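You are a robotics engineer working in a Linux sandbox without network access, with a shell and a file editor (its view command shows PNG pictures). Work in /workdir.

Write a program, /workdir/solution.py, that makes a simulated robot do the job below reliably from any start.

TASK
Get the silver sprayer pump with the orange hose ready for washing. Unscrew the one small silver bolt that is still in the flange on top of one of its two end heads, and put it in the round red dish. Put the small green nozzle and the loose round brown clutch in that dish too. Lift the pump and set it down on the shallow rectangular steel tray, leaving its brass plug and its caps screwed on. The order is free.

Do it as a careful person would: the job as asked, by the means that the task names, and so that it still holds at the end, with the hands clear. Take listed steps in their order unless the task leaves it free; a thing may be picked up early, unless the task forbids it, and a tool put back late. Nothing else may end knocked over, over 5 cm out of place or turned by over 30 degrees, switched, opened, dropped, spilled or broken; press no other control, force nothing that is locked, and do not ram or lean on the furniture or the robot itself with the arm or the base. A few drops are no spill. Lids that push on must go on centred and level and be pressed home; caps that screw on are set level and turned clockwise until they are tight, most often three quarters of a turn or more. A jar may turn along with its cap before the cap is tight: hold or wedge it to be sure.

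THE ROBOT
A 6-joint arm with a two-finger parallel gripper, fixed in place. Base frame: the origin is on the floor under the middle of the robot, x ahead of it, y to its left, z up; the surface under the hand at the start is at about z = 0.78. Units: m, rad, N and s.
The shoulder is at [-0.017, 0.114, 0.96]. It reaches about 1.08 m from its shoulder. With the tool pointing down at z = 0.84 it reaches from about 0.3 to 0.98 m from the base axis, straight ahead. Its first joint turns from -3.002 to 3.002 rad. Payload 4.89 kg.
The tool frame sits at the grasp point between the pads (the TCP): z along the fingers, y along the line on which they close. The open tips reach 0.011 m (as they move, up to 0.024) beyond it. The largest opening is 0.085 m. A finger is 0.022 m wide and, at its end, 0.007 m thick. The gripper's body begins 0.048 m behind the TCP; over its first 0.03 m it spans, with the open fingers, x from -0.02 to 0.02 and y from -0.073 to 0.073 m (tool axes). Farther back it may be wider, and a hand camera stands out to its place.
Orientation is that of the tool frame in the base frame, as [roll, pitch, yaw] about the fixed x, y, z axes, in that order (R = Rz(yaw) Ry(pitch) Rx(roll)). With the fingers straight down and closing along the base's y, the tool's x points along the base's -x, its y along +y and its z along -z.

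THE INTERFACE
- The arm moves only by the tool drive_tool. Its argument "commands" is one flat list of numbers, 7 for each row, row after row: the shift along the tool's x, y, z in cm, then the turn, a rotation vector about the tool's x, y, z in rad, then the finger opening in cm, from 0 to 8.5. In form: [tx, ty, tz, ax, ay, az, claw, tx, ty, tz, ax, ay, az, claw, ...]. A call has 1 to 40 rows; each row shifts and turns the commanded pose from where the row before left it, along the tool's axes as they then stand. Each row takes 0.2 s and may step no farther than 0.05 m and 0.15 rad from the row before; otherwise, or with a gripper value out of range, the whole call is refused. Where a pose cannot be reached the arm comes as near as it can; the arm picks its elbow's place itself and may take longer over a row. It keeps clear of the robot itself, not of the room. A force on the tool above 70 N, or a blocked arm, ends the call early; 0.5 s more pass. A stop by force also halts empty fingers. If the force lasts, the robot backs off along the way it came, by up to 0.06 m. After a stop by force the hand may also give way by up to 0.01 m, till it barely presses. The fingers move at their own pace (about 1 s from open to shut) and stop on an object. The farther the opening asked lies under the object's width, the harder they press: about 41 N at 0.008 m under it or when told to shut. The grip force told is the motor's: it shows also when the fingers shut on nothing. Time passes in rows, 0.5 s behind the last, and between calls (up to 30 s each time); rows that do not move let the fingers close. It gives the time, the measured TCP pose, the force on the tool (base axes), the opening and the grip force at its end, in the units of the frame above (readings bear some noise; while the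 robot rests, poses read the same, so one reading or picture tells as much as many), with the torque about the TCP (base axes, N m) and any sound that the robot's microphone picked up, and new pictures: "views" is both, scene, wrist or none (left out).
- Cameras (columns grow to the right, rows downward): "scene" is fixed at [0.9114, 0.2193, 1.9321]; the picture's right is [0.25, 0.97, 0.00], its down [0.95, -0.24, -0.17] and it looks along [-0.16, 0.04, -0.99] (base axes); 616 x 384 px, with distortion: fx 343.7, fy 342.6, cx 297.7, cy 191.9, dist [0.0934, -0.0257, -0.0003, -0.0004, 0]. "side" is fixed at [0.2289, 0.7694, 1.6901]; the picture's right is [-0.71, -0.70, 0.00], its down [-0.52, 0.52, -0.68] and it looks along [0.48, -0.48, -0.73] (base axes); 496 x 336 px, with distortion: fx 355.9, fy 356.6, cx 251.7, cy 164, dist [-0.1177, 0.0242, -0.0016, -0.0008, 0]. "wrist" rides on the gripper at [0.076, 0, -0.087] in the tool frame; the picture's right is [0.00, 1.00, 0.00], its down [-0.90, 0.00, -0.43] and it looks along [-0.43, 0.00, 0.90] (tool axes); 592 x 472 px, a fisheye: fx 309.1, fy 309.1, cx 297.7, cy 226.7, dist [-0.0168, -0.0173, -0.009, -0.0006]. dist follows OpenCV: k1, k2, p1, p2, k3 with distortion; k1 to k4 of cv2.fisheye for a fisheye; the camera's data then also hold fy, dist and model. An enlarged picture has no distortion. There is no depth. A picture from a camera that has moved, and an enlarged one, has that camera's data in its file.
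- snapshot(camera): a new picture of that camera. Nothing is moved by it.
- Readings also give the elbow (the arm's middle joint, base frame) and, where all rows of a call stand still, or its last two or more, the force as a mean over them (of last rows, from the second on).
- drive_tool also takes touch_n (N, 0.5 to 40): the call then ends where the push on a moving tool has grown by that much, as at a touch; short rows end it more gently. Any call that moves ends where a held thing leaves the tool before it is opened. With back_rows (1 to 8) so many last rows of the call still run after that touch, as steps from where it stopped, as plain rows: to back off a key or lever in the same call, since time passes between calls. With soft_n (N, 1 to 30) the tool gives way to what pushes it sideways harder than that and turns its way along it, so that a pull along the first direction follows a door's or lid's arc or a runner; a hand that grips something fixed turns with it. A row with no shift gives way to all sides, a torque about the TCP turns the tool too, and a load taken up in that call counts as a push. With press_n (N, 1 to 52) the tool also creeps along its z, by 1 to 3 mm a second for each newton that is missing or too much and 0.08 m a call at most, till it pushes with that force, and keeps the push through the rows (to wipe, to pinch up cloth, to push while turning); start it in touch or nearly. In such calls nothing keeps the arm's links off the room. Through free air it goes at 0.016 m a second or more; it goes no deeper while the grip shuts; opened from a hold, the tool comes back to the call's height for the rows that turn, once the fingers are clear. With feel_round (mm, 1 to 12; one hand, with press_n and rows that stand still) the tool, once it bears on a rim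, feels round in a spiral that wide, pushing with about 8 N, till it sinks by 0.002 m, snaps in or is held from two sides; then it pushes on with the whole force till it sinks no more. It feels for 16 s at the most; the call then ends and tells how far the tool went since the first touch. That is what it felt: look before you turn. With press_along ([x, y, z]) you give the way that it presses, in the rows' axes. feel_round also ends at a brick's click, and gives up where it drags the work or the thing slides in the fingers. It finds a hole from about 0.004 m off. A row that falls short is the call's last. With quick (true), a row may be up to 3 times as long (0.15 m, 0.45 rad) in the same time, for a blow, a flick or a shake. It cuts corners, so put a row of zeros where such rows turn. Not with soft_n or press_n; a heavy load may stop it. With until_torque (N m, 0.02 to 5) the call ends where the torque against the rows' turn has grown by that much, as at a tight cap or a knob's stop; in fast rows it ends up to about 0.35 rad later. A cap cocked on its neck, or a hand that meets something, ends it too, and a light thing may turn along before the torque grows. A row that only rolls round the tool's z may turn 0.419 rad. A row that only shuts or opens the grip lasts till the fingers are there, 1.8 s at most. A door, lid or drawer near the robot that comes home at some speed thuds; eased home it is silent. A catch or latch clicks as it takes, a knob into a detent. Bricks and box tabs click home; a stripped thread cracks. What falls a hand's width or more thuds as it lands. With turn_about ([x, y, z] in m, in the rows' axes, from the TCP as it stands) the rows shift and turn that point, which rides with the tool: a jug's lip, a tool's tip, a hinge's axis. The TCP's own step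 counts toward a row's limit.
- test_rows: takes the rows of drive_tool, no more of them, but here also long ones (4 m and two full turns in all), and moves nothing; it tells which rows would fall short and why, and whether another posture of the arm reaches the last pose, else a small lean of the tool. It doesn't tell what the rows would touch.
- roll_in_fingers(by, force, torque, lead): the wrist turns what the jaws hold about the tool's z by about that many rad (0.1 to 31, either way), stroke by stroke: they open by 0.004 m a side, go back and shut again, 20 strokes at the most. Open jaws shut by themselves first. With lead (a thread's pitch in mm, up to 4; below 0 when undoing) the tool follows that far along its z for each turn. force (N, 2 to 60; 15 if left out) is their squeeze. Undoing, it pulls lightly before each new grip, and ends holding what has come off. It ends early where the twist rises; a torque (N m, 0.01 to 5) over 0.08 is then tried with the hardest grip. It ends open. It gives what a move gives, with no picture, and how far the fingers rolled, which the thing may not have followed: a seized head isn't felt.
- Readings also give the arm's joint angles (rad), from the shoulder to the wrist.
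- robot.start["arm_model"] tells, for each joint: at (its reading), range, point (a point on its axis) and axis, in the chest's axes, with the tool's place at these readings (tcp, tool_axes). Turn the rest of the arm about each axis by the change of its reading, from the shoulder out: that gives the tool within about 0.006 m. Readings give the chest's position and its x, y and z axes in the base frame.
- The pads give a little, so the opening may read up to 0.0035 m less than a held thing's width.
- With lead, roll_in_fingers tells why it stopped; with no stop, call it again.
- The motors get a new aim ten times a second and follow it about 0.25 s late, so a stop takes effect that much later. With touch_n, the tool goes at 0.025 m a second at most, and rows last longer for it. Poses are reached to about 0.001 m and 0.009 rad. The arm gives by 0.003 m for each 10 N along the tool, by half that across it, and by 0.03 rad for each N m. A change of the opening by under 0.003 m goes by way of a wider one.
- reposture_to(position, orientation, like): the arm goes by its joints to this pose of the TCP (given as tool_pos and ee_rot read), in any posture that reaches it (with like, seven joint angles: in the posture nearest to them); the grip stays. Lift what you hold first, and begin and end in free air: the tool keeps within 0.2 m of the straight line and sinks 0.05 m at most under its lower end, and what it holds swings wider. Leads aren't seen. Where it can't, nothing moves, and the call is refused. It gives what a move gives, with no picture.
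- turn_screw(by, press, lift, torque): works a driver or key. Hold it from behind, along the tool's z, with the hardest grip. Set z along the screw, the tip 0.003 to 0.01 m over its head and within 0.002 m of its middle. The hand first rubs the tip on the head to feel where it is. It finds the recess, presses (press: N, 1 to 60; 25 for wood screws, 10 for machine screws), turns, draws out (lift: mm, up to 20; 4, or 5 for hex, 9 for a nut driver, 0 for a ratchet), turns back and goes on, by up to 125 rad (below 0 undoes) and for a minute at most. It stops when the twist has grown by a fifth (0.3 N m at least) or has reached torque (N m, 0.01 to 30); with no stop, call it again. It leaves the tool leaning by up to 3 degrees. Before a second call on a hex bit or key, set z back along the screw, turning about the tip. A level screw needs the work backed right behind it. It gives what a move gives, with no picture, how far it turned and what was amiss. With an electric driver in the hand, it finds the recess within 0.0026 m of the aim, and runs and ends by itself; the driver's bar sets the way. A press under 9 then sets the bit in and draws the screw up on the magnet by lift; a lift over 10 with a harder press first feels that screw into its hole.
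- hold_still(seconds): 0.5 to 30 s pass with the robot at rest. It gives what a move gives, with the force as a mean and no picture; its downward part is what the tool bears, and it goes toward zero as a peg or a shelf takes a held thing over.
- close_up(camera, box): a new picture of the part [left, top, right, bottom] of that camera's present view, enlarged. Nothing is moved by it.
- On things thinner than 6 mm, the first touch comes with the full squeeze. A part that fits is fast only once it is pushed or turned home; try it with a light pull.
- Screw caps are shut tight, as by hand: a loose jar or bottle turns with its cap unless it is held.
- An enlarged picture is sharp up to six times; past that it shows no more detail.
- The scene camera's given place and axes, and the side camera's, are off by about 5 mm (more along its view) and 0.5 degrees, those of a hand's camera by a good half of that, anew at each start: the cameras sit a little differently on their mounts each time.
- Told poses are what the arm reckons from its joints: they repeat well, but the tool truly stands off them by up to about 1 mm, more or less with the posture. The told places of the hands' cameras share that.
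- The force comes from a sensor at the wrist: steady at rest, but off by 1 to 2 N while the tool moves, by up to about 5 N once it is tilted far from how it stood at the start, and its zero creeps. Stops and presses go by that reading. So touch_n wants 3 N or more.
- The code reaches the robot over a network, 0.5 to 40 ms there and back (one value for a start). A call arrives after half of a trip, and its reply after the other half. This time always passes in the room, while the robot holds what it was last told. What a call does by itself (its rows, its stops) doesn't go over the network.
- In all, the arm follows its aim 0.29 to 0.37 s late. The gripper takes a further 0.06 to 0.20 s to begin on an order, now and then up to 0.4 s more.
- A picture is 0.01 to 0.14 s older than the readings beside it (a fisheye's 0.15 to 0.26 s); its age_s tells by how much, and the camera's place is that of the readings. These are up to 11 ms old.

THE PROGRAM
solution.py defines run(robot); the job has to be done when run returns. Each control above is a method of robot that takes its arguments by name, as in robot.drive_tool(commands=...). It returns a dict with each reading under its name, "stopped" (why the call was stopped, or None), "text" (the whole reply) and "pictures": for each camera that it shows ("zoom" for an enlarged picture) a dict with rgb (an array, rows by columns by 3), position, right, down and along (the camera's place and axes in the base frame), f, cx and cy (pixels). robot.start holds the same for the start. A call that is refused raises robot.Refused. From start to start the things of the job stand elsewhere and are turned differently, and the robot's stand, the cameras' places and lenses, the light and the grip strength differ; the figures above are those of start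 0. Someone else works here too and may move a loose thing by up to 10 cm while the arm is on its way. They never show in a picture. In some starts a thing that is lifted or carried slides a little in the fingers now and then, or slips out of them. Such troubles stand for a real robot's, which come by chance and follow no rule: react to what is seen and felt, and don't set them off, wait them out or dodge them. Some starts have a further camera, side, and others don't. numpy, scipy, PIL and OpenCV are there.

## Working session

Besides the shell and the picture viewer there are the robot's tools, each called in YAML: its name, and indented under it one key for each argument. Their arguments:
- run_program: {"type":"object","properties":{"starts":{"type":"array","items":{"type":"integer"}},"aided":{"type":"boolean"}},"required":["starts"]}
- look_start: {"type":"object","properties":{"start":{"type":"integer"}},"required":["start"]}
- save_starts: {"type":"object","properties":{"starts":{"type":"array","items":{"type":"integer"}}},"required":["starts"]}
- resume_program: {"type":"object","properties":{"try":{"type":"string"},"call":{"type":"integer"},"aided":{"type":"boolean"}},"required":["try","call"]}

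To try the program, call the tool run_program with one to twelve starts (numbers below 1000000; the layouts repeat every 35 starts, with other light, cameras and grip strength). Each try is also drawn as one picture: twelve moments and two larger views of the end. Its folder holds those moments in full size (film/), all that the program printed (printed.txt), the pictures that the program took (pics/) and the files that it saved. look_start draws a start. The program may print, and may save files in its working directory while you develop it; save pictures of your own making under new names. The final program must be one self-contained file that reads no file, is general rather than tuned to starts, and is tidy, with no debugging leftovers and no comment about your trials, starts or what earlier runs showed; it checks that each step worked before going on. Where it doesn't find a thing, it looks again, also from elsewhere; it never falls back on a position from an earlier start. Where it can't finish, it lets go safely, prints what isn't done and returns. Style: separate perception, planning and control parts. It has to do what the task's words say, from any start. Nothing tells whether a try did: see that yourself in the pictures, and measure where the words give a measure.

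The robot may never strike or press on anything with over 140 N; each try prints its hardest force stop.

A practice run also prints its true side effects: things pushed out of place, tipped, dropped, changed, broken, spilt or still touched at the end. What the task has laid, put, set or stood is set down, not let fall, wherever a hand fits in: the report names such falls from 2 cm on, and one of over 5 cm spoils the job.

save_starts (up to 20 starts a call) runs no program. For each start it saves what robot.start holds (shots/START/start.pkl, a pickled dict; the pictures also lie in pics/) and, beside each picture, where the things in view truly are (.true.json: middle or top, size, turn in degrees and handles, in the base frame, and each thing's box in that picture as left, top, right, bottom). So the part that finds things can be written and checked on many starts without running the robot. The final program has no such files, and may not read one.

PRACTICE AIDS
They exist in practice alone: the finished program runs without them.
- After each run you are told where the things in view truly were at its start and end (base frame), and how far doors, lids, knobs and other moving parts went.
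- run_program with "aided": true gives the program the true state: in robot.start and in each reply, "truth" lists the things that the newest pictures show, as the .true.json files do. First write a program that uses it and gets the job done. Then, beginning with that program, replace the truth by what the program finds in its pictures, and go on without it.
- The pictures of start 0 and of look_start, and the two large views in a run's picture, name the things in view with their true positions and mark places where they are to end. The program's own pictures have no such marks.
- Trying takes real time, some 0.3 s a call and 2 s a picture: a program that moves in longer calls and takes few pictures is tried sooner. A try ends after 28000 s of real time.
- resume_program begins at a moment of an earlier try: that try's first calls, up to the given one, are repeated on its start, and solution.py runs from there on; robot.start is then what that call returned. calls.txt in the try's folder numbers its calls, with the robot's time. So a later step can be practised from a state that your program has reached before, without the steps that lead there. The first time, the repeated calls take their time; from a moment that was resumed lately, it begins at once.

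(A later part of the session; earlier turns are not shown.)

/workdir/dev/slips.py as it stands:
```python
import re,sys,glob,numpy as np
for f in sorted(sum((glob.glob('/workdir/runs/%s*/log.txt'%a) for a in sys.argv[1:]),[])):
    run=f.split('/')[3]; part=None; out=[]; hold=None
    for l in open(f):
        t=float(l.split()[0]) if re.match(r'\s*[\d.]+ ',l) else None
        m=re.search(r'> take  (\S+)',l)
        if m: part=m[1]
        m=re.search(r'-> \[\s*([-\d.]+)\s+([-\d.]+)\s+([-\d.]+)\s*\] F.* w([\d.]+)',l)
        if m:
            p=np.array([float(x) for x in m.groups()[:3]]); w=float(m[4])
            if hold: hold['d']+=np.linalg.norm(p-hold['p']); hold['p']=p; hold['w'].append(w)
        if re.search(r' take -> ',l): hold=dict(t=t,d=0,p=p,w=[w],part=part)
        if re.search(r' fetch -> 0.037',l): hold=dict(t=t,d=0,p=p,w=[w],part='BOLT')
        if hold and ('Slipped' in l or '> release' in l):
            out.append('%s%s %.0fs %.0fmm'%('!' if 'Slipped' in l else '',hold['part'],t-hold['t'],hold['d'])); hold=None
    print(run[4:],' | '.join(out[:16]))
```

```bash
cd /workdir && cat src/p4_control.py src/p5_job.py
```

```text
# ======================================================================================
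# Control
# ======================================================================================

ROW_TIME = 0.2
HOVER = 0.06
FAST, STEADY, SLOW, GENTLE, CREEP = 0.18, 0.09, 0.025, 0.01, 0.004


class Arm:
    """Drives the tool along straight lines and keeps track of the commanded pose."""

    def __init__(self, robot):
        self.robot = robot
        self.reading = robot.start
        self.opening = min(self.width, WIDEST)
        self.take_stock()

    def take_stock(self):
        self.aim, self.aim_axes = self.pose, self.axes

    @property
    def axes(self):
        return Rotation.from_euler("xyz", self.reading["ee_rot"]).as_matrix()

    @property
    def pose(self):
        """The measured pose. The last joint tells which way round the yaw has been reached."""
        axes, joints = self.axes, self.reading["joint angles"]
        rough = joints[0] - joints[-1]
        return Pose(np.array(self.reading["tool_pos"]), rough + wrap(bearing(axes[:, 1]) - np.pi / 2 - rough),
                    wrap(np.arctan2(axes[2, 0], axes[2, 2]) - np.pi))

    @property
    def width(self):
        return self.reading["grip_width"]

    @property
    def force(self):
        return np.array(self.reading["wrist_force"])

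    def drive(self, path, **options):
        """Runs through (pose, opening) pairs, one a row. Returns whether a touch ended it."""
        pivot = options.get("turn_about", (0, 0, 0))
        for first in range(0, len(path), 40):
            commands = []
            for pose, self.opening in path[first:first + 40]:
                back = self.aim_axes.T
                commands += [*(100 * back @ (pose.point(pivot) - self.aim.point(pivot))),
                             *Rotation.from_matrix(back @ pose.rotation).as_rotvec(), 100 * self.opening]
                self.aim, self.aim_axes = pose, pose.rotation
            try:
                self.reading = self.robot.drive_tool(commands=[round(float(c), 7) for c in commands], **options)
            except self.robot.Refused as refusal:
                self.take_stock()
                raise Trouble(f"a move was refused ({refusal})")
            stopped = self.reading["stopped"]
            if not stopped and "press_n" not in options and np.linalg.norm(self.pose.pos - self.aim.pos) > 0.02:
                stopped = "it fell short"
            if stopped or "press_n" in options:
                self.take_stock()
            if stopped and "left the tool" in stopped:
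                raise Slipped
            if stopped and "touch_n" in options and "blocked" not in stopped:
                return True
            if stopped:
                raise Trouble(f"the arm was held up ({stopped})")
        return False

    def move(self, *poses, speed=FAST, spin=0.55, opening=None, settle=0, **options):
        opening = self.opening if opening is None else opening
        path, start = [], self.aim
        for end in map(pulled_in, poses):
            time = max(np.linalg.norm(end.pos - start.pos) / speed,
                       np.hypot(end.yaw - start.yaw, end.lean - start.lean) / spin)
            rows = int(np.ceil(time / ROW_TIME - 1e-6))
            path += [(pulled_in(start.toward(end, (row + 1) / rows)), opening) for row in range(rows)]
            start = end
        return self.drive(path + [(start, opening)] * (settle or not path), **options)

    def settle_on(self, pose, within=0.4 * MM):
        """Takes out what is left between the measured pose and this one."""
        pose = pulled_in(pose)
        for _ in range(2):
            twist = Rotation.from_matrix(self.axes.T @ pose.rotation).magnitude()
            if np.linalg.norm(self.pose.pos - pose.pos) > within or twist > 0.012:
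                self.take_stock()
                self.move(pose, speed=SLOW, settle=1)

    def travel(self, pose, opening=None):
        """Goes up, across above everything, and down to a pose."""
        height = max(TRAVEL, min(self.aim.pos[2], pose.pos[2]))
        over = [self.aim.at(max(height, self.aim.pos[2])), pose.at(max(height, pose.pos[2]))]
        near = apart(self.aim.pos, pose.pos) < 0.015 and abs(self.aim.yaw - pose.yaw) < 0.2
        self.move(*([] if near else over), pose, opening=opening, settle=2)
        self.settle_on(pose, within=1.5 * MM)

    def feel(self, pose, force=3.5, speed=GENTLE):
        """Moves toward a pose and stops at a touch. Returns whether there was one."""
        return self.move(pose, speed=speed, touch_n=force)

    def grip(self, opening):
        self.drive([(self.aim, opening)] * 3)


class Hand:
    """Takes things, carries them and lets them go, checking its grip as it does."""

    def __init__(self, arm, scout):
        self.arm, self.scout = arm, scout
        self.part = None

    def obstacles(self, part):
        pump = self.scout.known.get(PUMP.name)
        return pump_columns(pump) if pump and part is not WHOLE_PUMP else NOTHING

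    def take(self, part, view, place):
        """Grips a thing as low down as the fingers go. Returns where it lay."""
        arm, name = self.arm, part.shape.name
        dish = self.scout.known.get(DISH.name)
        grasp = plan_grasp(part, place, view, np.vstack([self.obstacles(part), dish_column(dish) if dish else NOTHING]))
        arm.travel(grasp.moved(HOVER * UP), part.opening)
        seen = self.scout.measure(self.scout.look(), part.shape, place)
        if seen.score < 0.7 * part.shape.sure:
            raise Trouble(f"the {name} is no longer where it was")
        if part is LOOSE_BOLT:
            seen = place  # its height is unknown, so this slanted view cannot tell its place
        closing = (fingertip(part.width) - fingertip(part.opening)) * np.cos(grasp.lean)
        ground = place.carrying(grasp, seen, np.pi).moved(-closing * UP)
        arm.move(ground.moved(HOVER * UP), speed=SLOW)
        if not arm.feel(ground.moved(6 * MM * UP), speed=SLOW):
            arm.feel(ground.moved(-4 * MM * UP), speed=1.5 * CREEP)
        if arm.pose.pos[2] > ground.pos[2] + part.leeway:
            raise Trouble(f"the fingers met something beside the {name}")
        arm.move(ground.at(arm.pose.pos[2] + closing + 0.3 * MM), speed=GENTLE, settle=1)
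        arm.grip(0.0)
        if not part.fits(arm.width):
            raise Trouble(f"the fingers have missed the {name}")
        self.part = part
        return seen

    def check(self):
        if not self.part.fits(self.arm.width):
            raise Slipped

    def carry(self, *poses, speed=STEADY):
        self.arm.move(*poses, speed=speed, settle=2)
        self.check()

    def ease(self, pose, speed=GENTLE):
        """Carries toward a pose and stops at a touch. Returns whether there was one."""
        touched = self.arm.feel(pose, 3 + self.part.weight / 2, speed)
        self.check()
        return touched

    def steer(self, *poses):
        """Carries something so heavy that it would shove aside whatever it met. A single jolt
        may come from the load itself, so only a repeated stop counts."""
        for pose in poses:
            for _ in range(3):
                stopped = self.arm.move(pose, speed=SLOW, spin=0.25, touch_n=10)
                self.check()
                if not stopped:
                    break
            else:
                raise Trouble(f"the {self.part.shape.name} has met something on its way")
        self.carry()

    def carry_to_dish(self, end, dish, hang):
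        start = self.arm.aim
        route = plan_route(start, end, dish, self.part, hang, self.obstacles(self.part))
        self.carry(start.at(max(route[0].pos[2], start.pos[2])), *route)

    def release(self):
        """Opens the fingers just enough, notes where the thing is, and draws them out."""
        arm = self.arm
        if self.part:
            self.scout.known[self.part.shape.name] = Place(arm.pose.point((0, 0, 0.02))).at(BENCH)
        self.part = None
        arm.grip(min(max(arm.width + 8 * MM, arm.opening), WIDEST))
        arm.move(arm.aim.moved(0.03 * UP), speed=SLOW)

    def let_go(self):
        """After trouble: sets down whatever is still held, and goes up."""
        arm = self.arm
        with suppress(Trouble):
            if self.part and self.part.fits(arm.width):
                self.ease(arm.aim.at(BENCH), SLOW)
        with suppress(Trouble):
            self.release()
        with suppress(Trouble):
            arm.move(arm.aim.at(max(TRAVEL, arm.aim.pos[2])))


# ======================================================================================
# The job
# ======================================================================================

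TRIES = 4
SWEEP = 0.75


class Job:
    """The steps of the job. Each checks its own result and may be begun afresh after trouble."""

    def __init__(self, robot):
        self.arm = Arm(robot)
        self.scout = Scout(robot, self.arm)
        self.hand = Hand(self.arm, self.scout)
        self.under_way = self.floor_before = None
        self.in_dish = []
        self.bolt_on_pump = PORTS[0]
        self.hole = None
        self.spanner_home = None
        self.pump_home = None

    def attempt(self, what, step):
        """Whether a step gets done within a few tries."""
        for _ in range(TRIES):
            try:
                step()
                return True
            except Trouble as trouble:
                print(f"While trying to {what}: {trouble}.")
                self.hand.let_go()
        return False

    def look_pump_over(self):
        pump, bolt = self.scout.study_flanges()
        self.bolt_on_pump = pump.own(bolt.pos)

    # ---- Into the dish ----

    def put_in_dish(self, part):
        dish, floor = self.scout.dish()
        if self.under_way is not part:
            self.under_way, self.floor_before = part, floor
        if not self.has_arrived(part, dish, floor):
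            hang = self.fetch(part, dish)
            self.lay_in_dish(part, dish, floor, hang)
            dish, floor = self.scout.dish()
            if not self.has_arrived(part, dish, floor):
                raise Trouble(f"the {part.shape.name} is not seen in the dish")
        self.in_dish.append((self.scout.known[part.shape.name].pos - dish.pos, part.radius))

    def has_arrived(self, part, dish, floor):
        """Whether a part was last seen in the dish, or left the fingers by it and shows as a change there."""
        last = self.scout.known.get(part.shape.name)
        if last is None or last.score > 0:
            return last and apart(last.pos, dish.pos) < 0.07
        return apart(last.pos, dish.pos) < 0.11 and area_changed(self.floor_before, floor) > part.patch

    def fetch(self, part, dish):
        """Gets a part into the hand. Returns how far it reaches below the grasp point."""
        if part is not LOOSE_BOLT:
            self.hand.take(part, *self.scout.find(part.shape))
            return fingertip(part.width)
        pump, bolt = self.scout.study_flanges()
        if bolt.score > 0:
            self.take_bolt_out(pump, bolt, dish)
            return fingertip(part.width) + BOLT_LENGTH
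        if self.hole is None:
            raise Trouble("no bolt is seen in the flanges")
        elsewhere = [(self.hole, 10 * MM), (dish.pos + DISH_RIM * UP, 76 * MM)]
        self.hand.take(part, *self.scout.find_fallen(part.shape, elsewhere))
        return fingertip(part.width)

    def lay_in_dish(self, part, dish, floor, hang):
        for _ in range(3):
            laid = np.reshape([(*(dish.pos + spot)[:2], radius, BENCH + 0.02) for spot, radius in self.in_dish], (-1, 4))
            release = plan_release(part, dish, floor, laid)
            above = release.moved((OVER_RIMS - OVER_SCREWS + hang - fingertip(part.width)) * UP)
            self.hand.carry_to_dish(above, dish, hang)
            seen = locate(self.scout.look(), DISH, dish, SHOVE)
            if apart(seen.pos, dish.pos) < 10 * MM:
                self.hand.ease(release)
                return self.hand.release()
            dish, floor = seen, None
        raise Trouble("the dish is not under the hand")

    # ---- The bolt ----

    def take_bolt_out(self, pump, bolt, dish):
        top = self.touch_bolt(bolt)
        bolt = bolt.at(max(BENCH, top - fingertip(0) - BOLT_TOP))
        loosened_earlier = self.hole is not None
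        if not loosened_earlier and not self.loosen_by_hand(bolt, top):
            self.loosen_with_spanner(pump, bolt, top)
        self.scout.memorise(bolt.pos, dish.pos)
        self.hole, self.scout.known[FALLEN_BOLT.name] = bolt.pos + BOLT_TOP * UP, Place(bolt.pos)
        self.unscrew(bolt, top)

    def touch_bolt(self, bolt):
        """The height of the tool at which the shut fingers touch the bolt's top."""
        above = on_bolt(bolt, 0, BENCH + BOLT_TOP + fingertip(0) + 12 * MM).moved(3 * MM * heading(bolt.angle))
        self.arm.travel(above, 0.0)
        touched = self.arm.feel(above.moved(-16.5 * MM * UP), force=3, speed=CREEP)
        top = self.arm.pose.pos[2]
        self.arm.move(above, speed=SLOW)
        if not touched or top < above.pos[2] - 15 * MM:
            raise Trouble("the bolt's head is not felt")
        return top

    def straddle(self, bolt, turn, top):
        """Lowers the open fingers round the bolt's head. Returns their height."""
        pose = on_bolt(bolt, turn, top - 4.6 * MM)
        self.arm.travel(pose.moved(12 * MM * UP), OFF_THE_HEAD)
        if self.arm.feel(pose, speed=CREEP) and self.arm.pose.pos[2] > pose.pos[2] + 1.5 * MM:
            raise Trouble("the fingers do not get round the bolt's head")
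        self.arm.move(pose, speed=GENTLE, settle=1)
        return pose.pos[2]

    def loosen_by_hand(self, bolt, top):
        """Whether the bolt follows the fingers through the first part of a turn, where it is tight."""
        flats, gained = self.scout.look_at_flats(bolt), 0.0
        while gained < SIXTH / 2:
            start = square_on(bolt, flats, -0.7)
            turn = min(0.7, 0.7 - start)
            height = self.straddle(bolt, start, top)
            self.arm.drive(stroke(bolt, height, start, start, start + turn), turn_about=list(PIVOT))
            self.arm.grip(OFF_THE_HEAD)
            before, flats = flats, self.scout.look_at_flats(bolt)
            followed = wrap(flats - before - turn / 2, SIXTH) + turn / 2
            if followed < 0.35 * turn:
                return False
            gained += followed
        return True

    def unscrew(self, bolt, top):
        """Turns the bolt a sixth at a time, until a light pull brings it away. The hand gives way
        to sideways strain, which would bind the bolt in its hole."""
        arm = self.arm
        turn = start = square_on(bolt, self.scout.look_at_flats(bolt), -SIXTH / 2)
        height = self.straddle(bolt, start, top)
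        rest = arm.force
        for _ in range(int(6 * BOLT_LENGTH / PITCH)):
            rows = stroke(bolt, height, turn, start, SIXTH / 2)
            height += PITCH * (SIXTH / 2 - start) / (2 * np.pi)
            turn, start = SIXTH / 2, -SIXTH / 2
            held = on_bolt(bolt, turn, height)
            arm.drive(rows + [(held.moved(2 * MM * UP), 0.0)] * 5, turn_about=list(PIVOT))
            if not 8 * MM < arm.width < 13 * MM:
                raise Trouble("the fingers have lost the bolt's head")
            strain = arm.force - rest
            if strain[2] > -2.2 and not arm.feel(held.moved(BOLT_LENGTH * UP), force=3, speed=CREEP):
                self.hand.part = LOOSE_BOLT
                return self.hand.check()
            arm.move(held, speed=SLOW, settle=1)
            bolt = replace(bolt, pos=bolt.pos + 0.04 * MM * strain.clip(-4, 4) * (1, 1, 0))
        raise Trouble("the bolt does not come out")

    # ---- The spanner, for a bolt that is too tight for the fingers ----

    def loosen_with_spanner(self, pump, bolt, top):
        flats = self.scout.flats(bolt)
        spanner, held_at = self.lift_spanner()
        for _ in range(3):
            self.pull_spanner(spanner, held_at, at_height(bolt.pos, top - 3.4 * MM), spanner_line(pump, bolt, flats, SWEEP))
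            spanner, held_at = self.spanner_in_hand(spanner, held_at)
            before, flats = flats, self.scout.flats(bolt)
            if abs(wrap(flats - before, SIXTH)) > 0.15:
                return self.lay_spanner_back(spanner, held_at)
        self.lay_spanner_back(spanner, held_at)
        raise Trouble("the spanner has not turned the bolt")

    def lift_spanner(self):
        spanner = self.hand.take(LOOSE_SPANNER, *self.scout.find(SPANNER))
        self.spanner_home, grasp = self.spanner_home or spanner, self.arm.aim
        clear = grasp.moved(4 * MM * UP + drawing_out(spanner, self.hand.obstacles(LOOSE_SPANNER)))
        self.hand.carry(grasp.moved(4 * MM * UP), speed=GENTLE)
        self.hand.carry(clear, clear.at(OVER_PUMP + fingertip(0)))
        return self.spanner_in_hand(spanner, grasp)

    def spanner_in_hand(self, spanner, held_at):
        """The spanner's place as seen in the hand, and the hand's pose."""
        seen = self.scout.measure(self.scout.look(), JAW, spanner.carried(held_at, self.arm.pose), 12 * MM)
        if seen.score < JAW.sure:
            raise Trouble("the spanner's jaw is not seen in the hand")
        return seen, self.arm.pose

    def pull_spanner(self, spanner, held_at, centre, line):
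        """Pushes the jaw onto the head along a line, turns it and draws it off."""
        arm, jaw = self.arm, (spanner.pos - held_at.pos) * (1, 1, 0) @ held_at.rotation
        seated = Pose.placing(jaw, centre, natural(line + held_at.yaw - spanner.angle, centre))
        ready = seated.moved(-20 * MM * heading(line))
        self.hand.carry(arm.aim.at(OVER_PUMP + fingertip(0)), ready.at(OVER_PUMP + fingertip(0)), ready)
        arm.settle_on(ready)
        sweep, push = 0.0, max(1.0, 3.3 - arm.force @ heading(line))
        for wiggle in (0, 0, 1, -1, 1.5, -1.5, 0.5, -0.5, 1, -1):
            left = (seated.pos - arm.pose.pos) @ heading(line)
            if left < 2.5 * MM:
                sweep = SWEEP
                break
            aside = seated.moved(wiggle * MM * heading(line + np.pi / 2) - left * heading(line))
            arm.drive([(arm.aim.toward(aside, row / 5), 0.0) for row in range(1, 6)],
                      press_n=float(push), press_along=list(heading(line) @ seated.rotation))
        pivot = (centre - arm.pose.pos) * (1, 1, 0) @ arm.aim.rotation
        turns = sweep * np.array([*np.linspace(0, 1, 16), 1, 0.93])
        arm.drive([(Pose.placing(pivot, centre, seated.yaw + turn), 0.0) for turn in turns])
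        self.hand.carry(arm.aim.moved(-25 * MM * heading(line + turns[-1])), speed=SLOW)

    def lay_spanner_back(self, spanner, held_at):
        hand, home = self.hand, self.spanner_home
        back = spanner.carrying(held_at, home).at(BENCH + fingertip(0) + 5 * MM)
        back = replace(back, yaw=natural(back.yaw, back.pos))
        clear = back.moved(drawing_out(home, hand.obstacles(LOOSE_SPANNER)))
        hand.carry(self.arm.aim.at(OVER_PUMP + fingertip(0)), clear.at(OVER_PUMP + fingertip(0)), clear)
        hand.ease(back, SLOW)
        hand.ease(self.arm.aim.moved(-7 * MM * UP), CREEP)
        hand.release()
        self.scout.known[SPANNER.name] = home

    def tidy_spanner(self):
        """Makes sure that a borrowed spanner lies where it was found."""
        if self.spanner_home and not self.spanner_is_home():
            self.lay_spanner_back(*self.lift_spanner())
            if not self.spanner_is_home():
                raise Trouble("the spanner is out of its place")

    def spanner_is_home(self):
        spanner, home = self.scout.find(SPANNER)[1], self.spanner_home
        return apart(spanner.pos, home.pos) < 0.03 and abs(wrap(spanner.angle - home.angle)) < 0.25

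    # ---- The pump ----

    def set_pump_in_tray(self):
        scout, hand = self.scout, self.hand
        earlier = scout.known.get(TRAY.name)
        if earlier and apart(earlier.pos, scout.known[PUMP.name].pos) < 0.25:
            if self.pump_is_in(earlier):
                return
            if scout.inspect(TRAY, earlier, 0.0)[1].score < TRAY.sure:
                self.take_pump_home(*self.lift_pump(earlier), earlier)
        tray = scout.find(TRAY)[1]
        pump, grasp = self.lift_pump(tray)
        seen = locate(scout.look(), TRAY_RIM, tray, SHOVE, 0.6)
        in_sight = seen.score >= TRAY_RIM.sure and apart(seen.pos, tray.pos) < 25 * MM
        if not in_sight and not (earlier and apart(earlier.pos, tray.pos) < 7 * MM):
            self.take_pump_home(pump, grasp, tray)
            raise Trouble("the tray is no longer where it was")
        self.lower_pump(pump, grasp, tray)
        hand.release()
        if not self.pump_is_in(tray):
            raise Trouble("the pump does not stand on the floor of the tray")

    def setting(self, pump, tray):
        """The pump's place in the tray, with the bolt's end toward the open bench."""
        return plan_setting(pump, tray, self.bolt_on_pump)

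    def pump_is_in(self, tray):
        pump = self.scout.find(HANDLED_PUMP)[1]
        return pump.pos[2] < BENCH + 10 * MM and apart(pump.pos, self.setting(pump, tray).pos) < 12 * MM

    def lift_pump(self, tray):
        """Brings the pump beside the tray. Returns where it stood and where the hand gripped it."""
        pump = self.hand.take(WHOLE_PUMP, *self.scout.find(HANDLED_PUMP if self.pump_home else PUMP))
        self.pump_home, grasp = self.pump_home or pump, self.arm.pose
        self.hand.carry(grasp.moved(12 * MM * UP), speed=GENTLE)
        self.hand.steer(*plan_approach(pump, grasp, self.setting(pump, tray)))
        return pump, grasp

    def take_pump_home(self, pump, grasp, tray):
        """Puts the pump back where it first stood, so that the tray can be seen whole."""
        home = self.pump_home
        self.hand.steer(*plan_approach(home, pump.carrying(grasp, home), self.setting(home, tray))[::-1])
        self.hand.let_go()

    def lower_pump(self, pump, grasp, tray):
        """Sets the pump down, and tries a little to either side if it lands on the rim."""
        arm, hand, goal = self.arm, self.hand, self.setting(pump, tray)
        hand.steer(pump.carrying(grasp, goal).at(arm.aim.pos[2]))
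        seen = locate(self.scout.look(), PUMP, pump.carried(grasp, arm.pose), 15 * MM, 0.2)
        over = seen.carrying(arm.pose, goal) if seen.score > PUMP.sure else arm.aim
        over, landings = over.at(arm.aim.pos[2]), []
        floor = BENCH + WHOLE_PUMP.floor + fingertip(WHOLE_PUMP.width) + TRAY_FLOOR
        for shift in (0, -4, -8, 4):
            above = over.moved(shift * MM * heading(goal.angle))
            hand.carry(arm.aim.at(over.pos[2]), above, speed=SLOW)
            hand.ease(above.at(floor - 12 * MM))
            if arm.pose.pos[2] < floor + 4 * MM:
                return
            landings.append((arm.pose.pos[2], above))
        lowest = min(landings, key=lambda landing: landing[0])[1]
        hand.carry(arm.aim.at(over.pos[2]), lowest, speed=SLOW)
        hand.ease(lowest.at(floor - 12 * MM))


def run(robot):
    job = Job(robot)
    job.attempt("look the pump over", job.look_pump_over)
    steps = {
        "put the clutch in the dish": lambda: job.put_in_dish(LOOSE_CLUTCH),
        "put the nozzle in the dish": lambda: job.put_in_dish(LOOSE_NOZZLE),
        "set the pump in the tray": job.set_pump_in_tray,
        "unscrew the bolt and put it in the dish": lambda: job.put_in_dish(LOOSE_BOLT),
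        "put the spanner back": job.tidy_spanner,
        "leave the pump standing in the tray": job.set_pump_in_tray,
    }
    # What fell too close to the pump can be reached once the pump has gone, so there are two rounds.
    for _ in range(2):
        steps = {what: step for what, step in steps.items() if not job.attempt(what, step)}
    job.hand.let_go()
    for what in steps:
        print(f"Not done: {what}.")
```

```bash
cd /workdir && cat dev/trace.py dev/core.py dev/t12.py dev/x4.py; cat dev/pl.sh dev/m.py dev/ed.py; ls dev runs
```

```text
# ---- dev trace ----
import pickle, time, traceback
np.set_printoptions(precision=1, suppress=True, linewidth=220)
_LOG = open("log.txt", "w"); _DEPTH = [0]; _ARM = []; _VIEWS = []
def _f(x):
    if isinstance(x, Place): return "P(%.1f %.1f %.1f a%.1f s%.2f)" % (*(x.pos * 1000), np.degrees(x.angle), x.score)
    if isinstance(x, Pose): return "T(%.1f %.1f %.1f y%.1f l%.1f)" % (*(x.pos * 1000), np.degrees(x.yaw), np.degrees(x.lean))
    if isinstance(x, Shape): return x.name
    if isinstance(x, Part): return x.shape.name
    if isinstance(x, View): return "V%s" % getattr(x, "n", "")
    if isinstance(x, (tuple, list)): return "[" + " ".join(_f(y) for y in x[:6]) + "]"
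    if isinstance(x, (float, np.floating)): return "%.4g" % x
    if isinstance(x, np.ndarray): return str(x * 1000) if x.size < 7 else "arr"
    if isinstance(x, (int, str, bool, np.bool_)) or x is None: return str(x)
    return ""
def _log(*a):
    _LOG.write("%6.1f %s%s\n" % (_ARM[0].reading["t"] if _ARM else 0, " " * _DEPTH[0], " ".join(map(str, a)))); _LOG.flush()
def _wrap(owner, name, enter=False):
    fn = getattr(owner, name) if owner else globals()[name]
    def w(*a, **k):
        if enter: _log(">", name, *map(_f, a))
        _DEPTH[0] += 1; t = time.process_time()
        try: r = fn(*a, **k)
        except Exception as e:
            _DEPTH[0] -= 1; _log("!", name, repr(e)[:200]); raise
        _DEPTH[0] -= 1
        if not enter or r is not None: _log(name, *([] if enter else map(_f, a)), "->", _f(r), "(%.1fs)" % (time.process_time() - t) if time.process_time() - t > 2 and not enter else "")
        return r
    setattr(owner, name, w) if owner else globals().__setitem__(name, w)
for _n in "newcomers locate candidates fit_mount area_changed plan_grasp plan_release".split(): _wrap(None, _n)
for _n in "find find_fallen memorise study_flanges".split(): _wrap(Scout, _n, True)
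for _n in [n for n in vars(Job) if not n.startswith("_") and n not in ("attempt", "has_arrived")]: _wrap(Job, _n, True)
for _n in "take release let_go".split(): _wrap(Hand, _n, True)
_hv = Scout.hand_view
def _hand_view(self, picture):
    v = _hv(self, picture); v.n = len(_VIEWS)
    _VIEWS.append(dict(picture={k: x for k, x in picture.items() if k != "rgb"}, shift=self.arm.axes @ self.mount[:3], twist=self.arm.axes @ self.mount[3:], balance=self.balance, pose=(self.arm.pose.pos, self.arm.pose.yaw, self.arm.pose.lean), t=self.arm.reading["t"], width=self.arm.width))
    cv2.imwrite("V%03d.jpg" % v.n, v.rgb[..., ::-1], [cv2.IMWRITE_JPEG_QUALITY, 97]); pickle.dump(_VIEWS, open("views.pkl", "wb"))
    return v
Scout.hand_view = _hand_view
class _Robot:
    def __init__(self, robot):
        self.r, self.Refused, self.n = robot, robot.Refused, 0
        self.start = dict(robot.start)
        if "wrist" not in (self.start.get("pictures") or {}): self.start["pictures"] = robot.snapshot(camera="wrist")["pictures"]
    def __getattr__(self, name):
        def call(**k):
            r = getattr(self.r, name)(**k); self.n += 1
            if name == "drive_tool":
                extra = " | ".join(r["text"].split("chest axes")[-1].split("\n")[1:]).split("hardest press")[0][:160]
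                _log(". #%d rows %d %s -> %s F%s Mz %.2f w%.1f %s" % (self.n, len(k["commands"]) // 7, ",".join(x[:5] for x in k if x != "commands"), np.array(r["tool_pos"]) * 1000, np.array(r["wrist_force"]), r["moment"][2], r["grip_width"] * 1000, (r["stopped"] or "")[:90] or extra))
            return r
        return call
_ai = Arm.__init__
def _arm_init(self, robot): _ai(self, robot); _ARM[:] = [self]
Arm.__init__ = _arm_init
_run = run
def run(robot):
    try: _run(_Robot(robot))
    except Exception: _log(traceback.format_exc()); raise
exec(open('/workdir/src/p1_geometry.py').read())
exec(open('/workdir/dev/dump.py').read())
exec(open('/workdir/src/p2_perception.py').read())
exec(open('/workdir/src/p2_shapes.py').read())
def grid(view,place,z,rx,ry,res,step=10):
    xs=np.arange(rx[0],rx[1],res);ys=np.arange(ry[1],ry[0],-res)
    X,Y=np.meshgrid(xs,ys); P=place.point(np.stack([X*MM,Y*MM,0*X],-1).reshape(-1,3)); P[:,2]=z
    uv=view.project(P).reshape(*X.shape,2).astype(np.float32)
    im=cv2.remap(view.rgb[...,::-1].copy(),uv,None,cv2.INTER_CUBIC)
    if step:
        o=im.copy()
        for g in np.arange(np.ceil(rx[0]/step),rx[1]/step):
            x=int(round((g*step-rx[0])/res)); cv2.line(o,(x,0),(x,len(ys)),(0,255,255) if g%5==0 else (255,200,0),1); cv2.putText(im,'%d'%round(g*step),(x-10,26),0,0.35,(0,255,255),1)
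        for g in np.arange(np.ceil(ry[0]/step),ry[1]/step):
            y=int(round((ry[1]-g*step)/res)); cv2.line(o,(0,y),(len(xs),y),(0,255,255) if g%5==0 else (255,200,0),1); cv2.putText(im,'%d'%round(g*step),(0,y+4),0,0.35,(0,255,255),1)
        im=cv2.addWeighted(im,0.78,o,0.22,0)
    return im
def overlay(view,shape,place,scale=1,im=None):
    im=cv2.resize(view.rgb[...,::-1],None,fx=scale,fy=scale,interpolation=cv2.INTER_CUBIC) if im is None else im
    for s in shape.strokes:
        P=at_height(place.pos,0)+turned(s.points,place.angle); P[:,2]+=place.pos[2]
        for u in (view.project(P)+0.5)*scale-0.5: cv2.circle(im,(int(round(u[0]*8)),int(round(u[1]*8))),8,(0,255,0) if s.layer=='edge' else (255,0,255) if s.weight>0 else (255,128,0),-1,cv2.LINE_AA,3)
    return im
def C(pic,n): return np.array(pic['truth'][n]['centre'])
def pump_true(d):
    dy=round((C(d['hover'],'sprayer pump')[1]-0.525)/0.05)*0.05
    return Place(np.array([0.805,0.5305+dy,BENCH]),0.14)
def calibrated():
    X=pickle.load(open('/workdir/dev/cal.pkl','rb')); D=data(); out={}
    for (s,d),q in zip(D.items(),X):
        R=lambda k:Rotation.from_euler('xyz',d[k.split('_')[0]]['tool'][1]).as_matrix()
        V={k:View(d[k],R(k)@(q[3:6]+[0,0,-2.2])*MM,R(k)@q[6:9]*0.001,View(d[k.split('_')[0]]).balance) for k in d}
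        out[s]=(V,Place(pump_true(d).pos+np.array([q[0],q[1],0])*MM,0.14),d)
    return out
def tune(shape,cases,step=0.5*MM,n=6,dzs=(-4,-2,-1,0,1,2,4),blur=1*MM):
    for si,st in enumerate(shape.strokes):
        best=[]
        c=st.points.mean(0); rad=apart(st.points,c).max(); m=int(rad/step)+n+4
        for dz in dzs:
            tot=0;per=[]
            for v,P in cases:
                cen=P.point(c+[0,0,dz*MM]); pl=Plan(v,cen,m,step,blur)
                g=np.stack(np.meshgrid(np.arange(-n,n+1),np.arange(-n,n+1),0,indexing='ij'),-1)[:,:,0]*step
                pts=turned((st.points-c)[:,None,None]+g,P.angle)/step+m
                dirs=np.rint((st.across+P.angle)/np.pi*DIRECTIONS).astype(int)%DIRECTIONS
                sc=np.mean([cv2.remap(pl.layer(int(k) if st.layer=='edge' else st.layer),p[...,1].astype(np.float32),p[...,0].astype(np.float32),1) for p,k in zip(pts,dirs)],0)
                tot=tot+sc*np.sign(st.weight)
                per.append(sc[n,n])
            tot/=len(cases); i,j=np.unravel_index(np.argmax(tot-0.002*np.hypot(g[...,0],g[...,1])/MM),tot.shape)
            best.append((tot[i,j],dz,(i-n)*step/MM,(j-n)*step/MM))
            if dz==0: now=np.array(per)
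        print(si,st.layer,np.round(c*1000),'now %.2f'%now.mean(),'best %.2f dz %g du %.1f dv %.1f'%max(best))
def load(run,n):
    import pickle
    d=pickle.load(open('/workdir/runs/%s/views.pkl'%run,'rb'))[n]
    p=dict(d['picture']); p['rgb']=cv2.imread('/workdir/runs/%s/V%03d.jpg'%(run,n))[...,::-1]
    v=View(p,d['shift'],d['twist'],d['balance']); v.d=d
    return v
exec(open('/workdir/dev/core.py').read())
import re,time,sys
def fit_in_space(views, shape, guess, reach, swing, blur):
    strokes = [s for s in shape.strokes if s.layer == "edge"]
    points = np.vstack([s.points for s in strokes]); across = np.concatenate([s.across for s in strokes])
    weights = np.concatenate([np.full(len(s.points), s.weight / len(s.points)) for s in strokes])
    pivot = np.average(points, axis=0, weights=weights)
    pairs = np.stack([points, points + MM * np.column_stack([-np.sin(across), np.cos(across), 0 * across])]) - pivot
    centre = guess.point(pivot)
    fields = [edge_field(v.rgb, max(0.7, blur / v.grain(centre))) for v in views]
    def turns(x):
        return Rotation.from_euler("ZYX", ((guess.angle, guess.lean, guess.roll) + x[..., 3:]) * (1, -1, 1)).as_matrix()
    def cost(x):
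        x = x.T
        P = centre + x[:, None, :3] + pairs[:, None] @ turns(x).transpose(0, 2, 1)
        total = 0
        for v, field in zip(views, fields):
            px = v.project(P).astype(np.float32)
            along = (px[1] - px[0]) @ [1j, 1]
            e = cv2.remap(np.dstack([field.real, field.imag]).astype(np.float32), px[0], None, cv2.INTER_LINEAR) @ [1, 1j]
            total = total + (e * np.exp(-2j * np.angle(along))).real @ weights
        return total / weights.sum() / len(views)
    r = differential_evolution(cost, [(-reach, reach)] * 3 + [(-swing/2, swing/2)] + [(-swing, swing)] * 2, popsize=POP, maxiter=IT, tol=0, mutation=(0.3,0.8), recombination=0.9, seed=0, vectorized=True, updating="deferred", polish=False)
    return Place(centre + r.x[:3] - turns(r.x) @ pivot, *((guess.angle, guess.lean, guess.roll) + r.x[3:]), score=-r.fun)
POP,IT=20,60
F=lambda p:'(%.1f %.1f %.1f a%.1f l%.1f r%.1f s%.2f)'%(*(p.pos*1000),*np.degrees([p.angle,p.lean,p.roll]),p.score)
if __name__=='__main__':
  for run in ('035_start40','035_start41','035_start53','035_start49','035_start46','035_start54','034_start20'):
    L=open('runs/%s/log.txt'%run).read()
    m=re.findall(r'locate V(\d+) pump P\([^)]*\) 0.13 -> P\((\S+) (\S+) (\S+) a(\S+) s(\S+)\)',L)
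    for n,x,y,z,a,s in (m[0],m[-1]):
        v=load(run,int(n)); g=Place(MM*np.array([float(x),float(y),780]),np.radians(float(a)))
        t=time.time(); p=fit_in_space([v],PUMP,g,20*MM,0.35,2*MM); q=fit_in_space([v],PUMP,p,4*MM,0.08,0.8*MM)
        print(run[4:],n,s,F(g)[:20],F(p),F(q),'%.1fs'%(time.time()-t))


def run(robot):
    job = Job(robot); arm, scout = job.arm, job.scout
    arm.move(arm.aim.at(TRAVEL))
    pump, bolt = scout.study_flanges()
    def say(tag):
        p = pump.own(arm.pose.point((0, 0, fingertip(arm.width)))) / MM
        print(tag, "tip", np.round(p, 1), "F", np.round(turned(arm.force, -pump.angle), 1), "M(mNm)", np.round(1000 * turned(arm.reading["moment"], -pump.angle)), "w %.1f g %.1f" % (arm.width / MM, arm.reading["finger_force"]))
    for lean in (0, 0.12):
        tip = Pose.placing((0, 0, fingertip(WIDEST)), pump.point((-23 * MM, 0, 0.085)), natural(pump.angle, pump.pos), lean)
        arm.travel(tip, WIDEST); arm.settle_on(tip)
        arm.feel(tip.moved(-14 * MM * UP), speed=GENTLE); say("down")
        print(arm.feel(arm.aim.moved(-10 * MM * heading(pump.angle)), force=3, speed=CREEP)); say("side")
        arm.move(arm.aim.moved(0.5 * MM * heading(pump.angle)), settle=1); say("back")
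        print(arm.feel(arm.aim.moved(-16 * MM * UP), speed=1.5 * CREEP)); say("floor")
        arm.move(arm.aim.moved(2.6 * MM * UP), settle=1); arm.grip(0.0); say("grip")
        low = arm.aim
        arm.move(low.moved(12 * MM * UP), speed=GENTLE, settle=3); say("lift")
        arm.move(low.moved(35 * MM * UP), speed=SLOW, settle=3); say("lift"); scout.look()
        for k in range(3):
            arm.move(low.moved(15 * MM * UP), low.moved(40 * MM * UP), speed=STEADY, settle=3); say("bob")
        for k in range(2):
            arm.move(low.moved((-0.03, -0.05, 0.035)), low.moved(35 * MM * UP), speed=STEADY, settle=3); say("swing")
        scout.look()
        arm.move(low.moved(12 * MM * UP), speed=SLOW)
        arm.feel(low.moved(-10 * MM * UP), 14); say("set")
        arm.grip(WIDEST); arm.move(tip, speed=SLOW)
#!/bin/bash
# pl.sh run [from] [lines]: the log from the first pump step on, short
awk "/> ${2:-set_pump_in_tray}/{f=1} f" /workdir/runs/$1/log.txt | grep -v 'setting\|> find\|locate\|> let_go\|> release\|plan_grasp' | sed 's/stopped in row \([0-9]*\): the force on the tool changed.*/TOUCH r\1/; s/stopped in row \([0-9]*\): .*left the tool.*/LEFT r\1/; s/  */ /g' | cut -c1-150 | head -${3:-60}
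import sys,cv2,numpy as np
# usage: m.py out cols size files...
out,cols,size=sys.argv[1],int(sys.argv[2]),int(sys.argv[3])
ims=[]
for f in sys.argv[4:]:
    im=cv2.imread(f); s=size/im.shape[1]
    im=cv2.resize(im,None,fx=s,fy=s,interpolation=cv2.INTER_CUBIC if s>1 else cv2.INTER_AREA)
    cv2.putText(im,'/'.join(f.split('/')[-3:]).replace('pics/','').replace('.png',''),(3,14),0,0.45,(0,255,255),1)
    ims.append(im)
H=max(i.shape[0] for i in ims)
ims=[cv2.copyMakeBorder(i,0,H-i.shape[0],0,size-i.shape[1],0) for i in ims]
while len(ims)%cols: ims.append(np.zeros_like(ims[0]))
cv2.imwrite(out,np.vstack([np.hstack(ims[i:i+cols]) for i in range(0,len(ims),cols)]))
def sub(f,a,b,n=1):
    f='/workdir/src/'+f if '/' not in f else f
    s=open(f).read(); assert s.count(a)==n,(f,a,s.count(a)); open(f,'w').write(s.replace(a,b))
def cut(f,a,b,new):
    f='/workdir/src/'+f
    s=open(f).read(); i=s.index(a); j=s.index(b,i+1) if b else len(s); open(f,'w').write(s[:i]+new+s[j:])
dev:
ba.py
ba2.py
base.py
cal.pkl
collect.py
core.py
dishes.py
dump.py
e1.py
e10.py
e11.py
e12.py
e13.py
e14.py
e15.py
e16.py
e2.py
e3.py
e4.py
e5.py
e6.py
e7.py
e8.py
e9.py
ed.py
list.py
m.py
mont.py
ortho.py
pl.sh
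slips.py
t1.py
t10.py
t11.py
t12.py
t2.py
t3.py
t4.py
t5.py
t6.py
t7.py
t8.py
t9.py
trace.py
x1.py
x2.py
x3.py
x4.py

runs:
003_start0
004_start0
005_start0
006_start0
007_start0
008_start0
009_start0
010_start0
011_start0
012_start0
013_start2
014_start1
014_start10
014_start11
014_start12
014_start13
014_start3
014_start4
014_start5
014_start6
014_start7
014_start8
014_start9
015_start9
016_start9
017_start9
018_start9
019_start9
020_start9
021_start9
022_start0
022_start1
022_start14
022_start17
022_start2
022_start20
022_start28
022_start9
023_start0
024_start1
024_start14
024_start17
024_start2
024_start20
024_start28
024_start9
025_start0
026_start1
026_start2
026_start20
026_start9
027_start0
027_start13
027_start20
027_start5
028_start13
028_start20
028_start5
029_start1
029_start17
029_start2
029_start20
030_start1
030_start13
030_start28
031_start1
031_start13
031_start20
031_start28
032_start28
033_start9
034_start13
034_start20
034_start28
034_start9
035_start40
035_start41
035_start42
035_start43
035_start45
035_start46
035_start47
035_start49
035_start50
035_start53
035_start54
035_start56
036_start40
037_start40
```

```bash
cd /workdir && ls runs/035_start49 | head -20; ls runs/035_start49/film; ls runs/*.png 2>/dev/null | tail -3; python3 dev/slips.py 034 035 | cut -c1-200 | head -50
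```

```text
V000.jpg
V001.jpg
V002.jpg
V003.jpg
V004.jpg
V005.jpg
V006.jpg
V007.jpg
V008.jpg
V009.jpg
V010.jpg
V011.jpg
V012.jpg
V013.jpg
V014.jpg
V015.jpg
V016.jpg
V017.jpg
V018.jpg
V019.jpg
00_0s.png
01_29s.png
02_76s.png
03_120s.png
04_188s.png
05_276s.png
06_419s.png
07_594s.png
08_733s.png
09_860s.png
10_1065s.png
11_1215s.png
start13 clutch 12s 475mm | nozzle 12s 473mm | pump 37s 546mm | 10 30s 407mm | BOLT 13s 488mm
start20 clutch 13s 528mm | nozzle 15s 589mm | pump 37s 549mm | BOLT 16s 628mm
start28 !clutch 2s 53mm | !clutch 2s 73mm | clutch 9s 300mm | !nozzle 5s 232mm | nozzle 10s 164mm | !pump 20s 333mm | pump 31s 396mm | 10 38s 407mm | !BOLT 6s 188mm | bolt 8s 110mm
start9 clutch 12s 482mm | nozzle 12s 450mm | pump 37s 546mm | 10 62s 461mm | BOLT 16s 579mm
start40 clutch 13s 499mm | nozzle 14s 573mm | !pump 4s 43mm | !pump 4s 43mm | !pump 4s 23mm | !pump 10s 125mm | !pump 4s 22mm | !pump 4s 21mm | !pump 11s 149mm | !pump 16s 156mm | !pump 4s 19mm | !pum
start41 !clutch 3s 83mm | clutch 13s 491mm | nozzle 14s 497mm | !pump 42s 587mm | 10 86s 522mm | BOLT 16s 561mm
start42 clutch 12s 496mm | nozzle 13s 485mm | pump 37s 546mm | !10 4s 104mm | 10 32s 409mm | !BOLT 9s 473mm
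start43 clutch 12s 490mm | nozzle 14s 604mm | pump 38s 545mm | 10 32s 406mm | BOLT 15s 511mm
start45 clutch 12s 477mm | nozzle 12s 478mm | !pump 12s 155mm | !pump 2s 16mm | pump 30s 426mm | 10 28s 408mm | BOLT 13s 492mm
start46 clutch 12s 492mm | nozzle 14s 511mm | pump 38s 549mm | BOLT 14s 508mm
start47 clutch 12s 455mm | nozzle 12s 454mm | pump 38s 547mm | 10 34s 413mm | BOLT 14s 502mm
start49 clutch 12s 470mm | nozzle 13s 539mm | !pump 24s 386mm | !pump 3s 18mm | !pump 6s 41mm | !pump 22s 323mm | !pump 26s 434mm | !pump 2s 20mm | !pump 3s 22mm | !pump 2s 21mm | !pump 3s 22mm | !pum
start50 clutch 13s 525mm | nozzle 13s 485mm | !pump 5s 41mm | pump 38s 546mm | !10 62s 453mm | BOLT 15s 504mm
start53 !clutch 3s 110mm | clutch 12s 424mm | nozzle 14s 496mm | !pump 66s 784mm
start54 !clutch 4s 180mm | clutch 10s 341mm | nozzle 14s 551mm | pump 37s 549mm | !10 7s 176mm | BOLT 14s 514mm
start56 clutch 14s 511mm | nozzle 13s 537mm | !pump 25s 414mm | pump 29s 372mm | !10 6s 179mm | 10 35s 643mm | !BOLT 11s 581mm | bolt 8s 156mm
```

View /workdir/start0/pics/000_side.png

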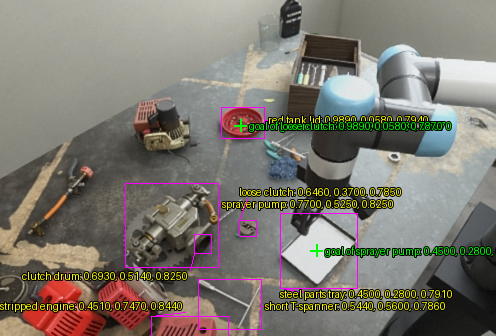

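```bash
cd /workdir && ls runs/035_start46 | grep -v '^V' ; grep -n 'set_pump_in_tray' runs/035_start46/log.txt; dev/pl.sh 035_start46 set_pump_in_tray 45; awk '/> set_pump_in_tray/{f=1} f' runs/035_start46/log.txt | grep locate | head -24 | cut -c1-160
```

```text
calls.txt
film
film.png
log.txt
pics
printed.txt
solution.py
views.pkl
108: 107.2 > set_pump_in_tray 
325: 547.3 > set_pump_in_tray 
 107.2 > set_pump_in_tray 
 107.2 candidates V tray -> [P(452.5 233.9 780.0 a89.8 s0.57)] 
 107.2 . #68 rows 18 -> [466.5 241.3 998.8] F[ 0.1 0.8 -0.6] Mz 0.01 w16.0 
 113.5 find -> [V29 P(449.7 229.7 780.0 a90.1 s0.59)] 
 113.5 > lift_pump P(449.7 229.7 780.0 a90.1 s0.59)
 113.5 . #71 rows 14 -> [778.1 488. 998.8] F[ 0.3 -0.5 -1.2] Mz 0.01 w16.0 
 117.7 . #72 rows 2 -> [ 779.5 488.2 1000.3] F[ 0.3 0.5 -0.7] Mz 0.00 w16.0 
 118.8 find -> [V31 P(805.3 479.7 780.0 a7.9 s0.55)] 
 118.8 > take pump V31 P(805.3 479.7 780.0 a7.9 s0.55)
 118.8 . #75 rows 10 -> [782.5 476.6 918.6] F[ 0.4 0.7 -0.7] Mz 0.01 w85.3 
 123.4 . #77 rows 1 -> [782.6 476.4 915.9] F[ 0.4 0.1 -0.3] Mz 0.00 w85.3 
 125.0 . #78 rows 11 touch -> [781.7 477. 862.4] F[ 0. -0.1 -1. ] Mz 0.01 w85.3 
 127.9 . #79 rows 9 touch -> [781.7 476.9 855.4] F[-0.5 -0.3 -0.2] Mz -0.01 w85.3 TOUCH r9
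 130.4 . #80 rows 3 -> [782.5 476.3 857.8] F[ 0.9 0.4 -0.7] Mz 0.01 w85.3 
 131.7 . #81 rows 3 -> [782.4 476.2 858.5] F[-3.9 -3.3 2.9] Mz 0.00 w79.2 
 133.3 take -> P(805.3 479.8 780.0 a7.9 s0.48) 
 133.3 . #82 rows 9 -> [783.7 476.1 863.2] F[ 1. 0.3 -22.8] Mz 0.00 w79.2 
 135.8 . #83 rows 6 touch -> [782.8 476.1 899.3] F[ 0.5 0.3 -22.4] Mz 0.00 w79.2 
 138.7 . #84 rows 16 touch -> [794.3 397. 899.4] F[ 0.2 0.3 -22.8] Mz 0.00 w79.2 
 142.6 . #85 rows 40 touch -> [633.2 282.9 900.7] F[ 0.6 0.4 -23.1] Mz 0.00 w79.2 
 151.3 . #86 rows 3 touch -> [621.2 274.5 901.2] F[ 0.5 0.3 -23.3] Mz -0.01 w79.2 
 152.6 . #87 rows 2 -> [621.2 274.5 901. ] F[ -0.2 0.3 -23.1] Mz 0.00 w79.2 
 153.7 lift_pump -> [P(805.3 479.8 780.0 a7.9 s0.48) T(782.4 476.2 858.5 y8.0 l-0.2)] 
 153.7 > lower_pump P(805.3 479.8 780.0 a7.9 s0.48) T(782.4 476.2 858.5 y8.0 l-0.2) P(449.7 229.7 780.0 a90.1 s0.59)
 153.7 . #89 rows 35 touch -> [450.1 242.6 901.5] F[ 0.5 0.9 -22.7] Mz 0.00 w79.2 
 162.6 . #90 rows 2 -> [449.8 242.6 900.9] F[ 0. 0.6 -23. ] Mz 0.00 w79.2 
 163.7 . #92 rows 3 -> [449.4 242.3 901.3] F[ 0.2 1. -22.9] Mz 0.01 w79.2 
 165.8 . #93 rows 26 touch -> [449.6 242.2 860.8] F[ -0.5 0.1 -21.5] Mz 0.01 w79.2 TOUCH r25
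 171.3 . #94 rows 3 -> [449.6 242.5 860.7] F[ 0. 0.3 -0.9] Mz 0.02 w85.3 
 172.6 . #95 rows 6 -> [449.3 242.1 890.9] F[ 0.5 0.2 -0.9] Mz 0.00 w85.3 
 174.5 > pump_is_in P(449.7 229.7 780.0 a90.1 s0.59)
 174.5 . #96 rows 15 -> [422. 257.8 999.6] F[ 0.9 -0.2 -0.5] Mz 0.00 w85.3 
 178.1 find -> [V36 P(450.6 264.9 780.0 a90.3 s0.41)] 
 178.1 pump_is_in -> True 
 178.1 > put_in_dish bolt
 178.1 . #99 rows 19 -> [ 982.9 19.1 1001.3] F[ 0.1 0.7 -0.9] Mz -0.02 w85.3 
 191.2 find -> [V38 P(1006.5 20.7 780.0 a0.0 s0.49)] 
 191.2 > fetch bolt P(1006.5 20.7 780.0 a0.0 s0.49)
 191.2 > study_flanges 
 191.2 . #102 rows 18 -> [473.4 228.9 999.8] F[ 0.3 0.2 -0.5] Mz -0.01 w85.3 
 195.7 find -> [V40 P(449.2 265.5 780.0 a90.4 s0.43)] 
 195.7 . #105 rows 12 -> [448.6 295.6 999.5] F[ 0.5 0.1 -0.5] Mz 0.01 w85.3 
 200.6 . #109 rows 19 -> [570.3 266.3 940.2] F[-0.4 -0.2 -0.8] Mz 0.00 w85.3 
 205.4 . #112 rows 35 -> [570.4 266.2 940.4] F[ 0.4 0.6 -0.6] Mz 0.00 w85.3 
 213.3 fit_mount [[arr V43 P(571.0 266.2 780.0 a0.0 s0.53) [ 0. -121.1 0. ]] [arr V44 P(327.6 265.7 780.0 a0.0 s0.57) [ 0. 121.1 0. ]] [arr V46 P(569.
 113.5   locate V29 tray P(452.5 233.9 780.0 a89.8 s0.57) 0.13 -> P(448.8 229.7 780.0 a90.1 s0.46) 
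 113.5   locate V30 tray P(448.8 229.7 780.0 a90.1 s0.46) 0.008 0.3 -> P(449.7 229.7 780.0 a90.1 s0.59) 
 118.8    locate V31 pump P(805.3 479.7 780.0 a8.1 s0.50) 0.13 -> P(805.3 479.7 780.0 a8.1 s0.53) 
 118.8    locate V32 pump P(805.3 479.7 780.0 a8.1 s0.53) 0.008 0.3 -> P(805.3 479.7 780.0 a7.9 s0.55) 
 123.4    locate V33 pump P(805.3 479.7 780.0 a7.9 s0.55) 0.008 0.3 -> P(805.3 479.8 780.0 a7.9 s0.48) 
 153.7  locate V34 tray P(449.7 229.7 780.0 a90.1 s0.59) 0.13 0.6 -> P(450.4 228.2 780.0 a90.3 s0.37) 
 163.7   locate V35 pump P(449.4 265.8 822.4 a90.1 s0.48) 0.015 0.2 -> P(450.0 265.8 822.4 a90.1 s0.46) 
 178.1    locate V36 pump P(449.6 242.0 780.0 a0.0 s0.00) 0.13 -> P(449.0 264.9 780.0 a89.9 s0.34) 
 178.1    locate V37 pump P(449.0 264.9 776.0 a89.9 s0.34) 0.008 0.3 -> P(453.3 263.0 776.0 a90.2 s0.34) 
 178.1    locate V37 pump P(449.0 264.9 780.0 a89.9 s0.34) 0.008 0.3 -> P(450.6 264.9 780.0 a90.3 s0.41) 
 178.1    locate V37 pump P(449.0 264.9 784.0 a89.9 s0.34) 0.008 0.3 -> P(449.4 265.5 784.0 a89.9 s0.41) 
 178.1    locate V37 pump P(449.0 264.9 788.0 a89.9 s0.34) 0.008 0.3 -> P(446.3 264.6 788.0 a90.8 s0.35) 
 178.1    locate V37 pump P(449.0 264.9 792.0 a89.9 s0.34) 0.008 0.3 -> P(444.4 265.8 792.0 a92.2 s0.32) 
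 178.1    locate V37 pump P(449.0 264.9 796.0 a89.9 s0.34) 0.008 0.3 -> P(442.6 265.8 796.0 a92.0 s0.30) 
 178.1    locate V37 pump P(449.0 264.9 800.0 a89.9 s0.34) 0.008 0.3 -> P(440.4 266.8 800.0 a91.2 s0.25) 
 178.1    locate V37 pump P(449.0 264.9 804.0 a89.9 s0.34) 0.008 0.3 -> P(441.0 260.9 804.0 a90.6 s0.23) 
 191.2   locate V38 dish P(1011.1 19.5 780.0 a0.0 s0.49) 0.13 -> P(1009.7 19.5 780.0 a0.0 s0.48) 
 191.2   locate V39 dish P(1009.7 19.5 780.0 a0.0 s0.48) 0.008 0.3 -> P(1006.5 20.7 780.0 a0.0 s0.49) 
 195.7     locate V40 pump P(450.6 264.9 780.0 a90.3 s0.41) 0.13 -> P(449.0 265.5 780.0 a89.9 s0.37) 
 195.7     locate V41 pump P(449.0 265.5 780.0 a89.9 s0.37) 0.008 0.3 -> P(449.2 265.5 780.0 a90.4 s0.43) 
 200.6    locate V43 port P(570.3 266.3 780.0 a0.0 s0.00) 0.01 -> P(571.0 266.2 780.0 a0.0 s0.53) 
 200.6    locate V44 port P(328.1 264.7 780.0 a0.0 s0.00) 0.01 -> P(327.6 265.7 780.0 a0.0 s0.57) 
 200.6    locate V43 bolt head P(570.9 286.9 780.0 a0.0 s0.00) 0.004 -> P(570.5 286.9 780.0 a-28.7 s0.47) 
 200.6    locate V43 empty hole P(570.9 286.9 780.0 a0.0 s0.00) 0.002 -> P(571.7 286.1 780.0 a0.0 s0.16) 
```

```bash
cd /workdir && python3 dev/m.py v/a.png 3 520 runs/035_start46/V031.jpg runs/035_start46/V033.jpg runs/035_start46/V034.jpg runs/035_start46/V035.jpg runs/035_start46/V036.jpg runs/035_start46/V042.jpg
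```

```text
(no output)
```

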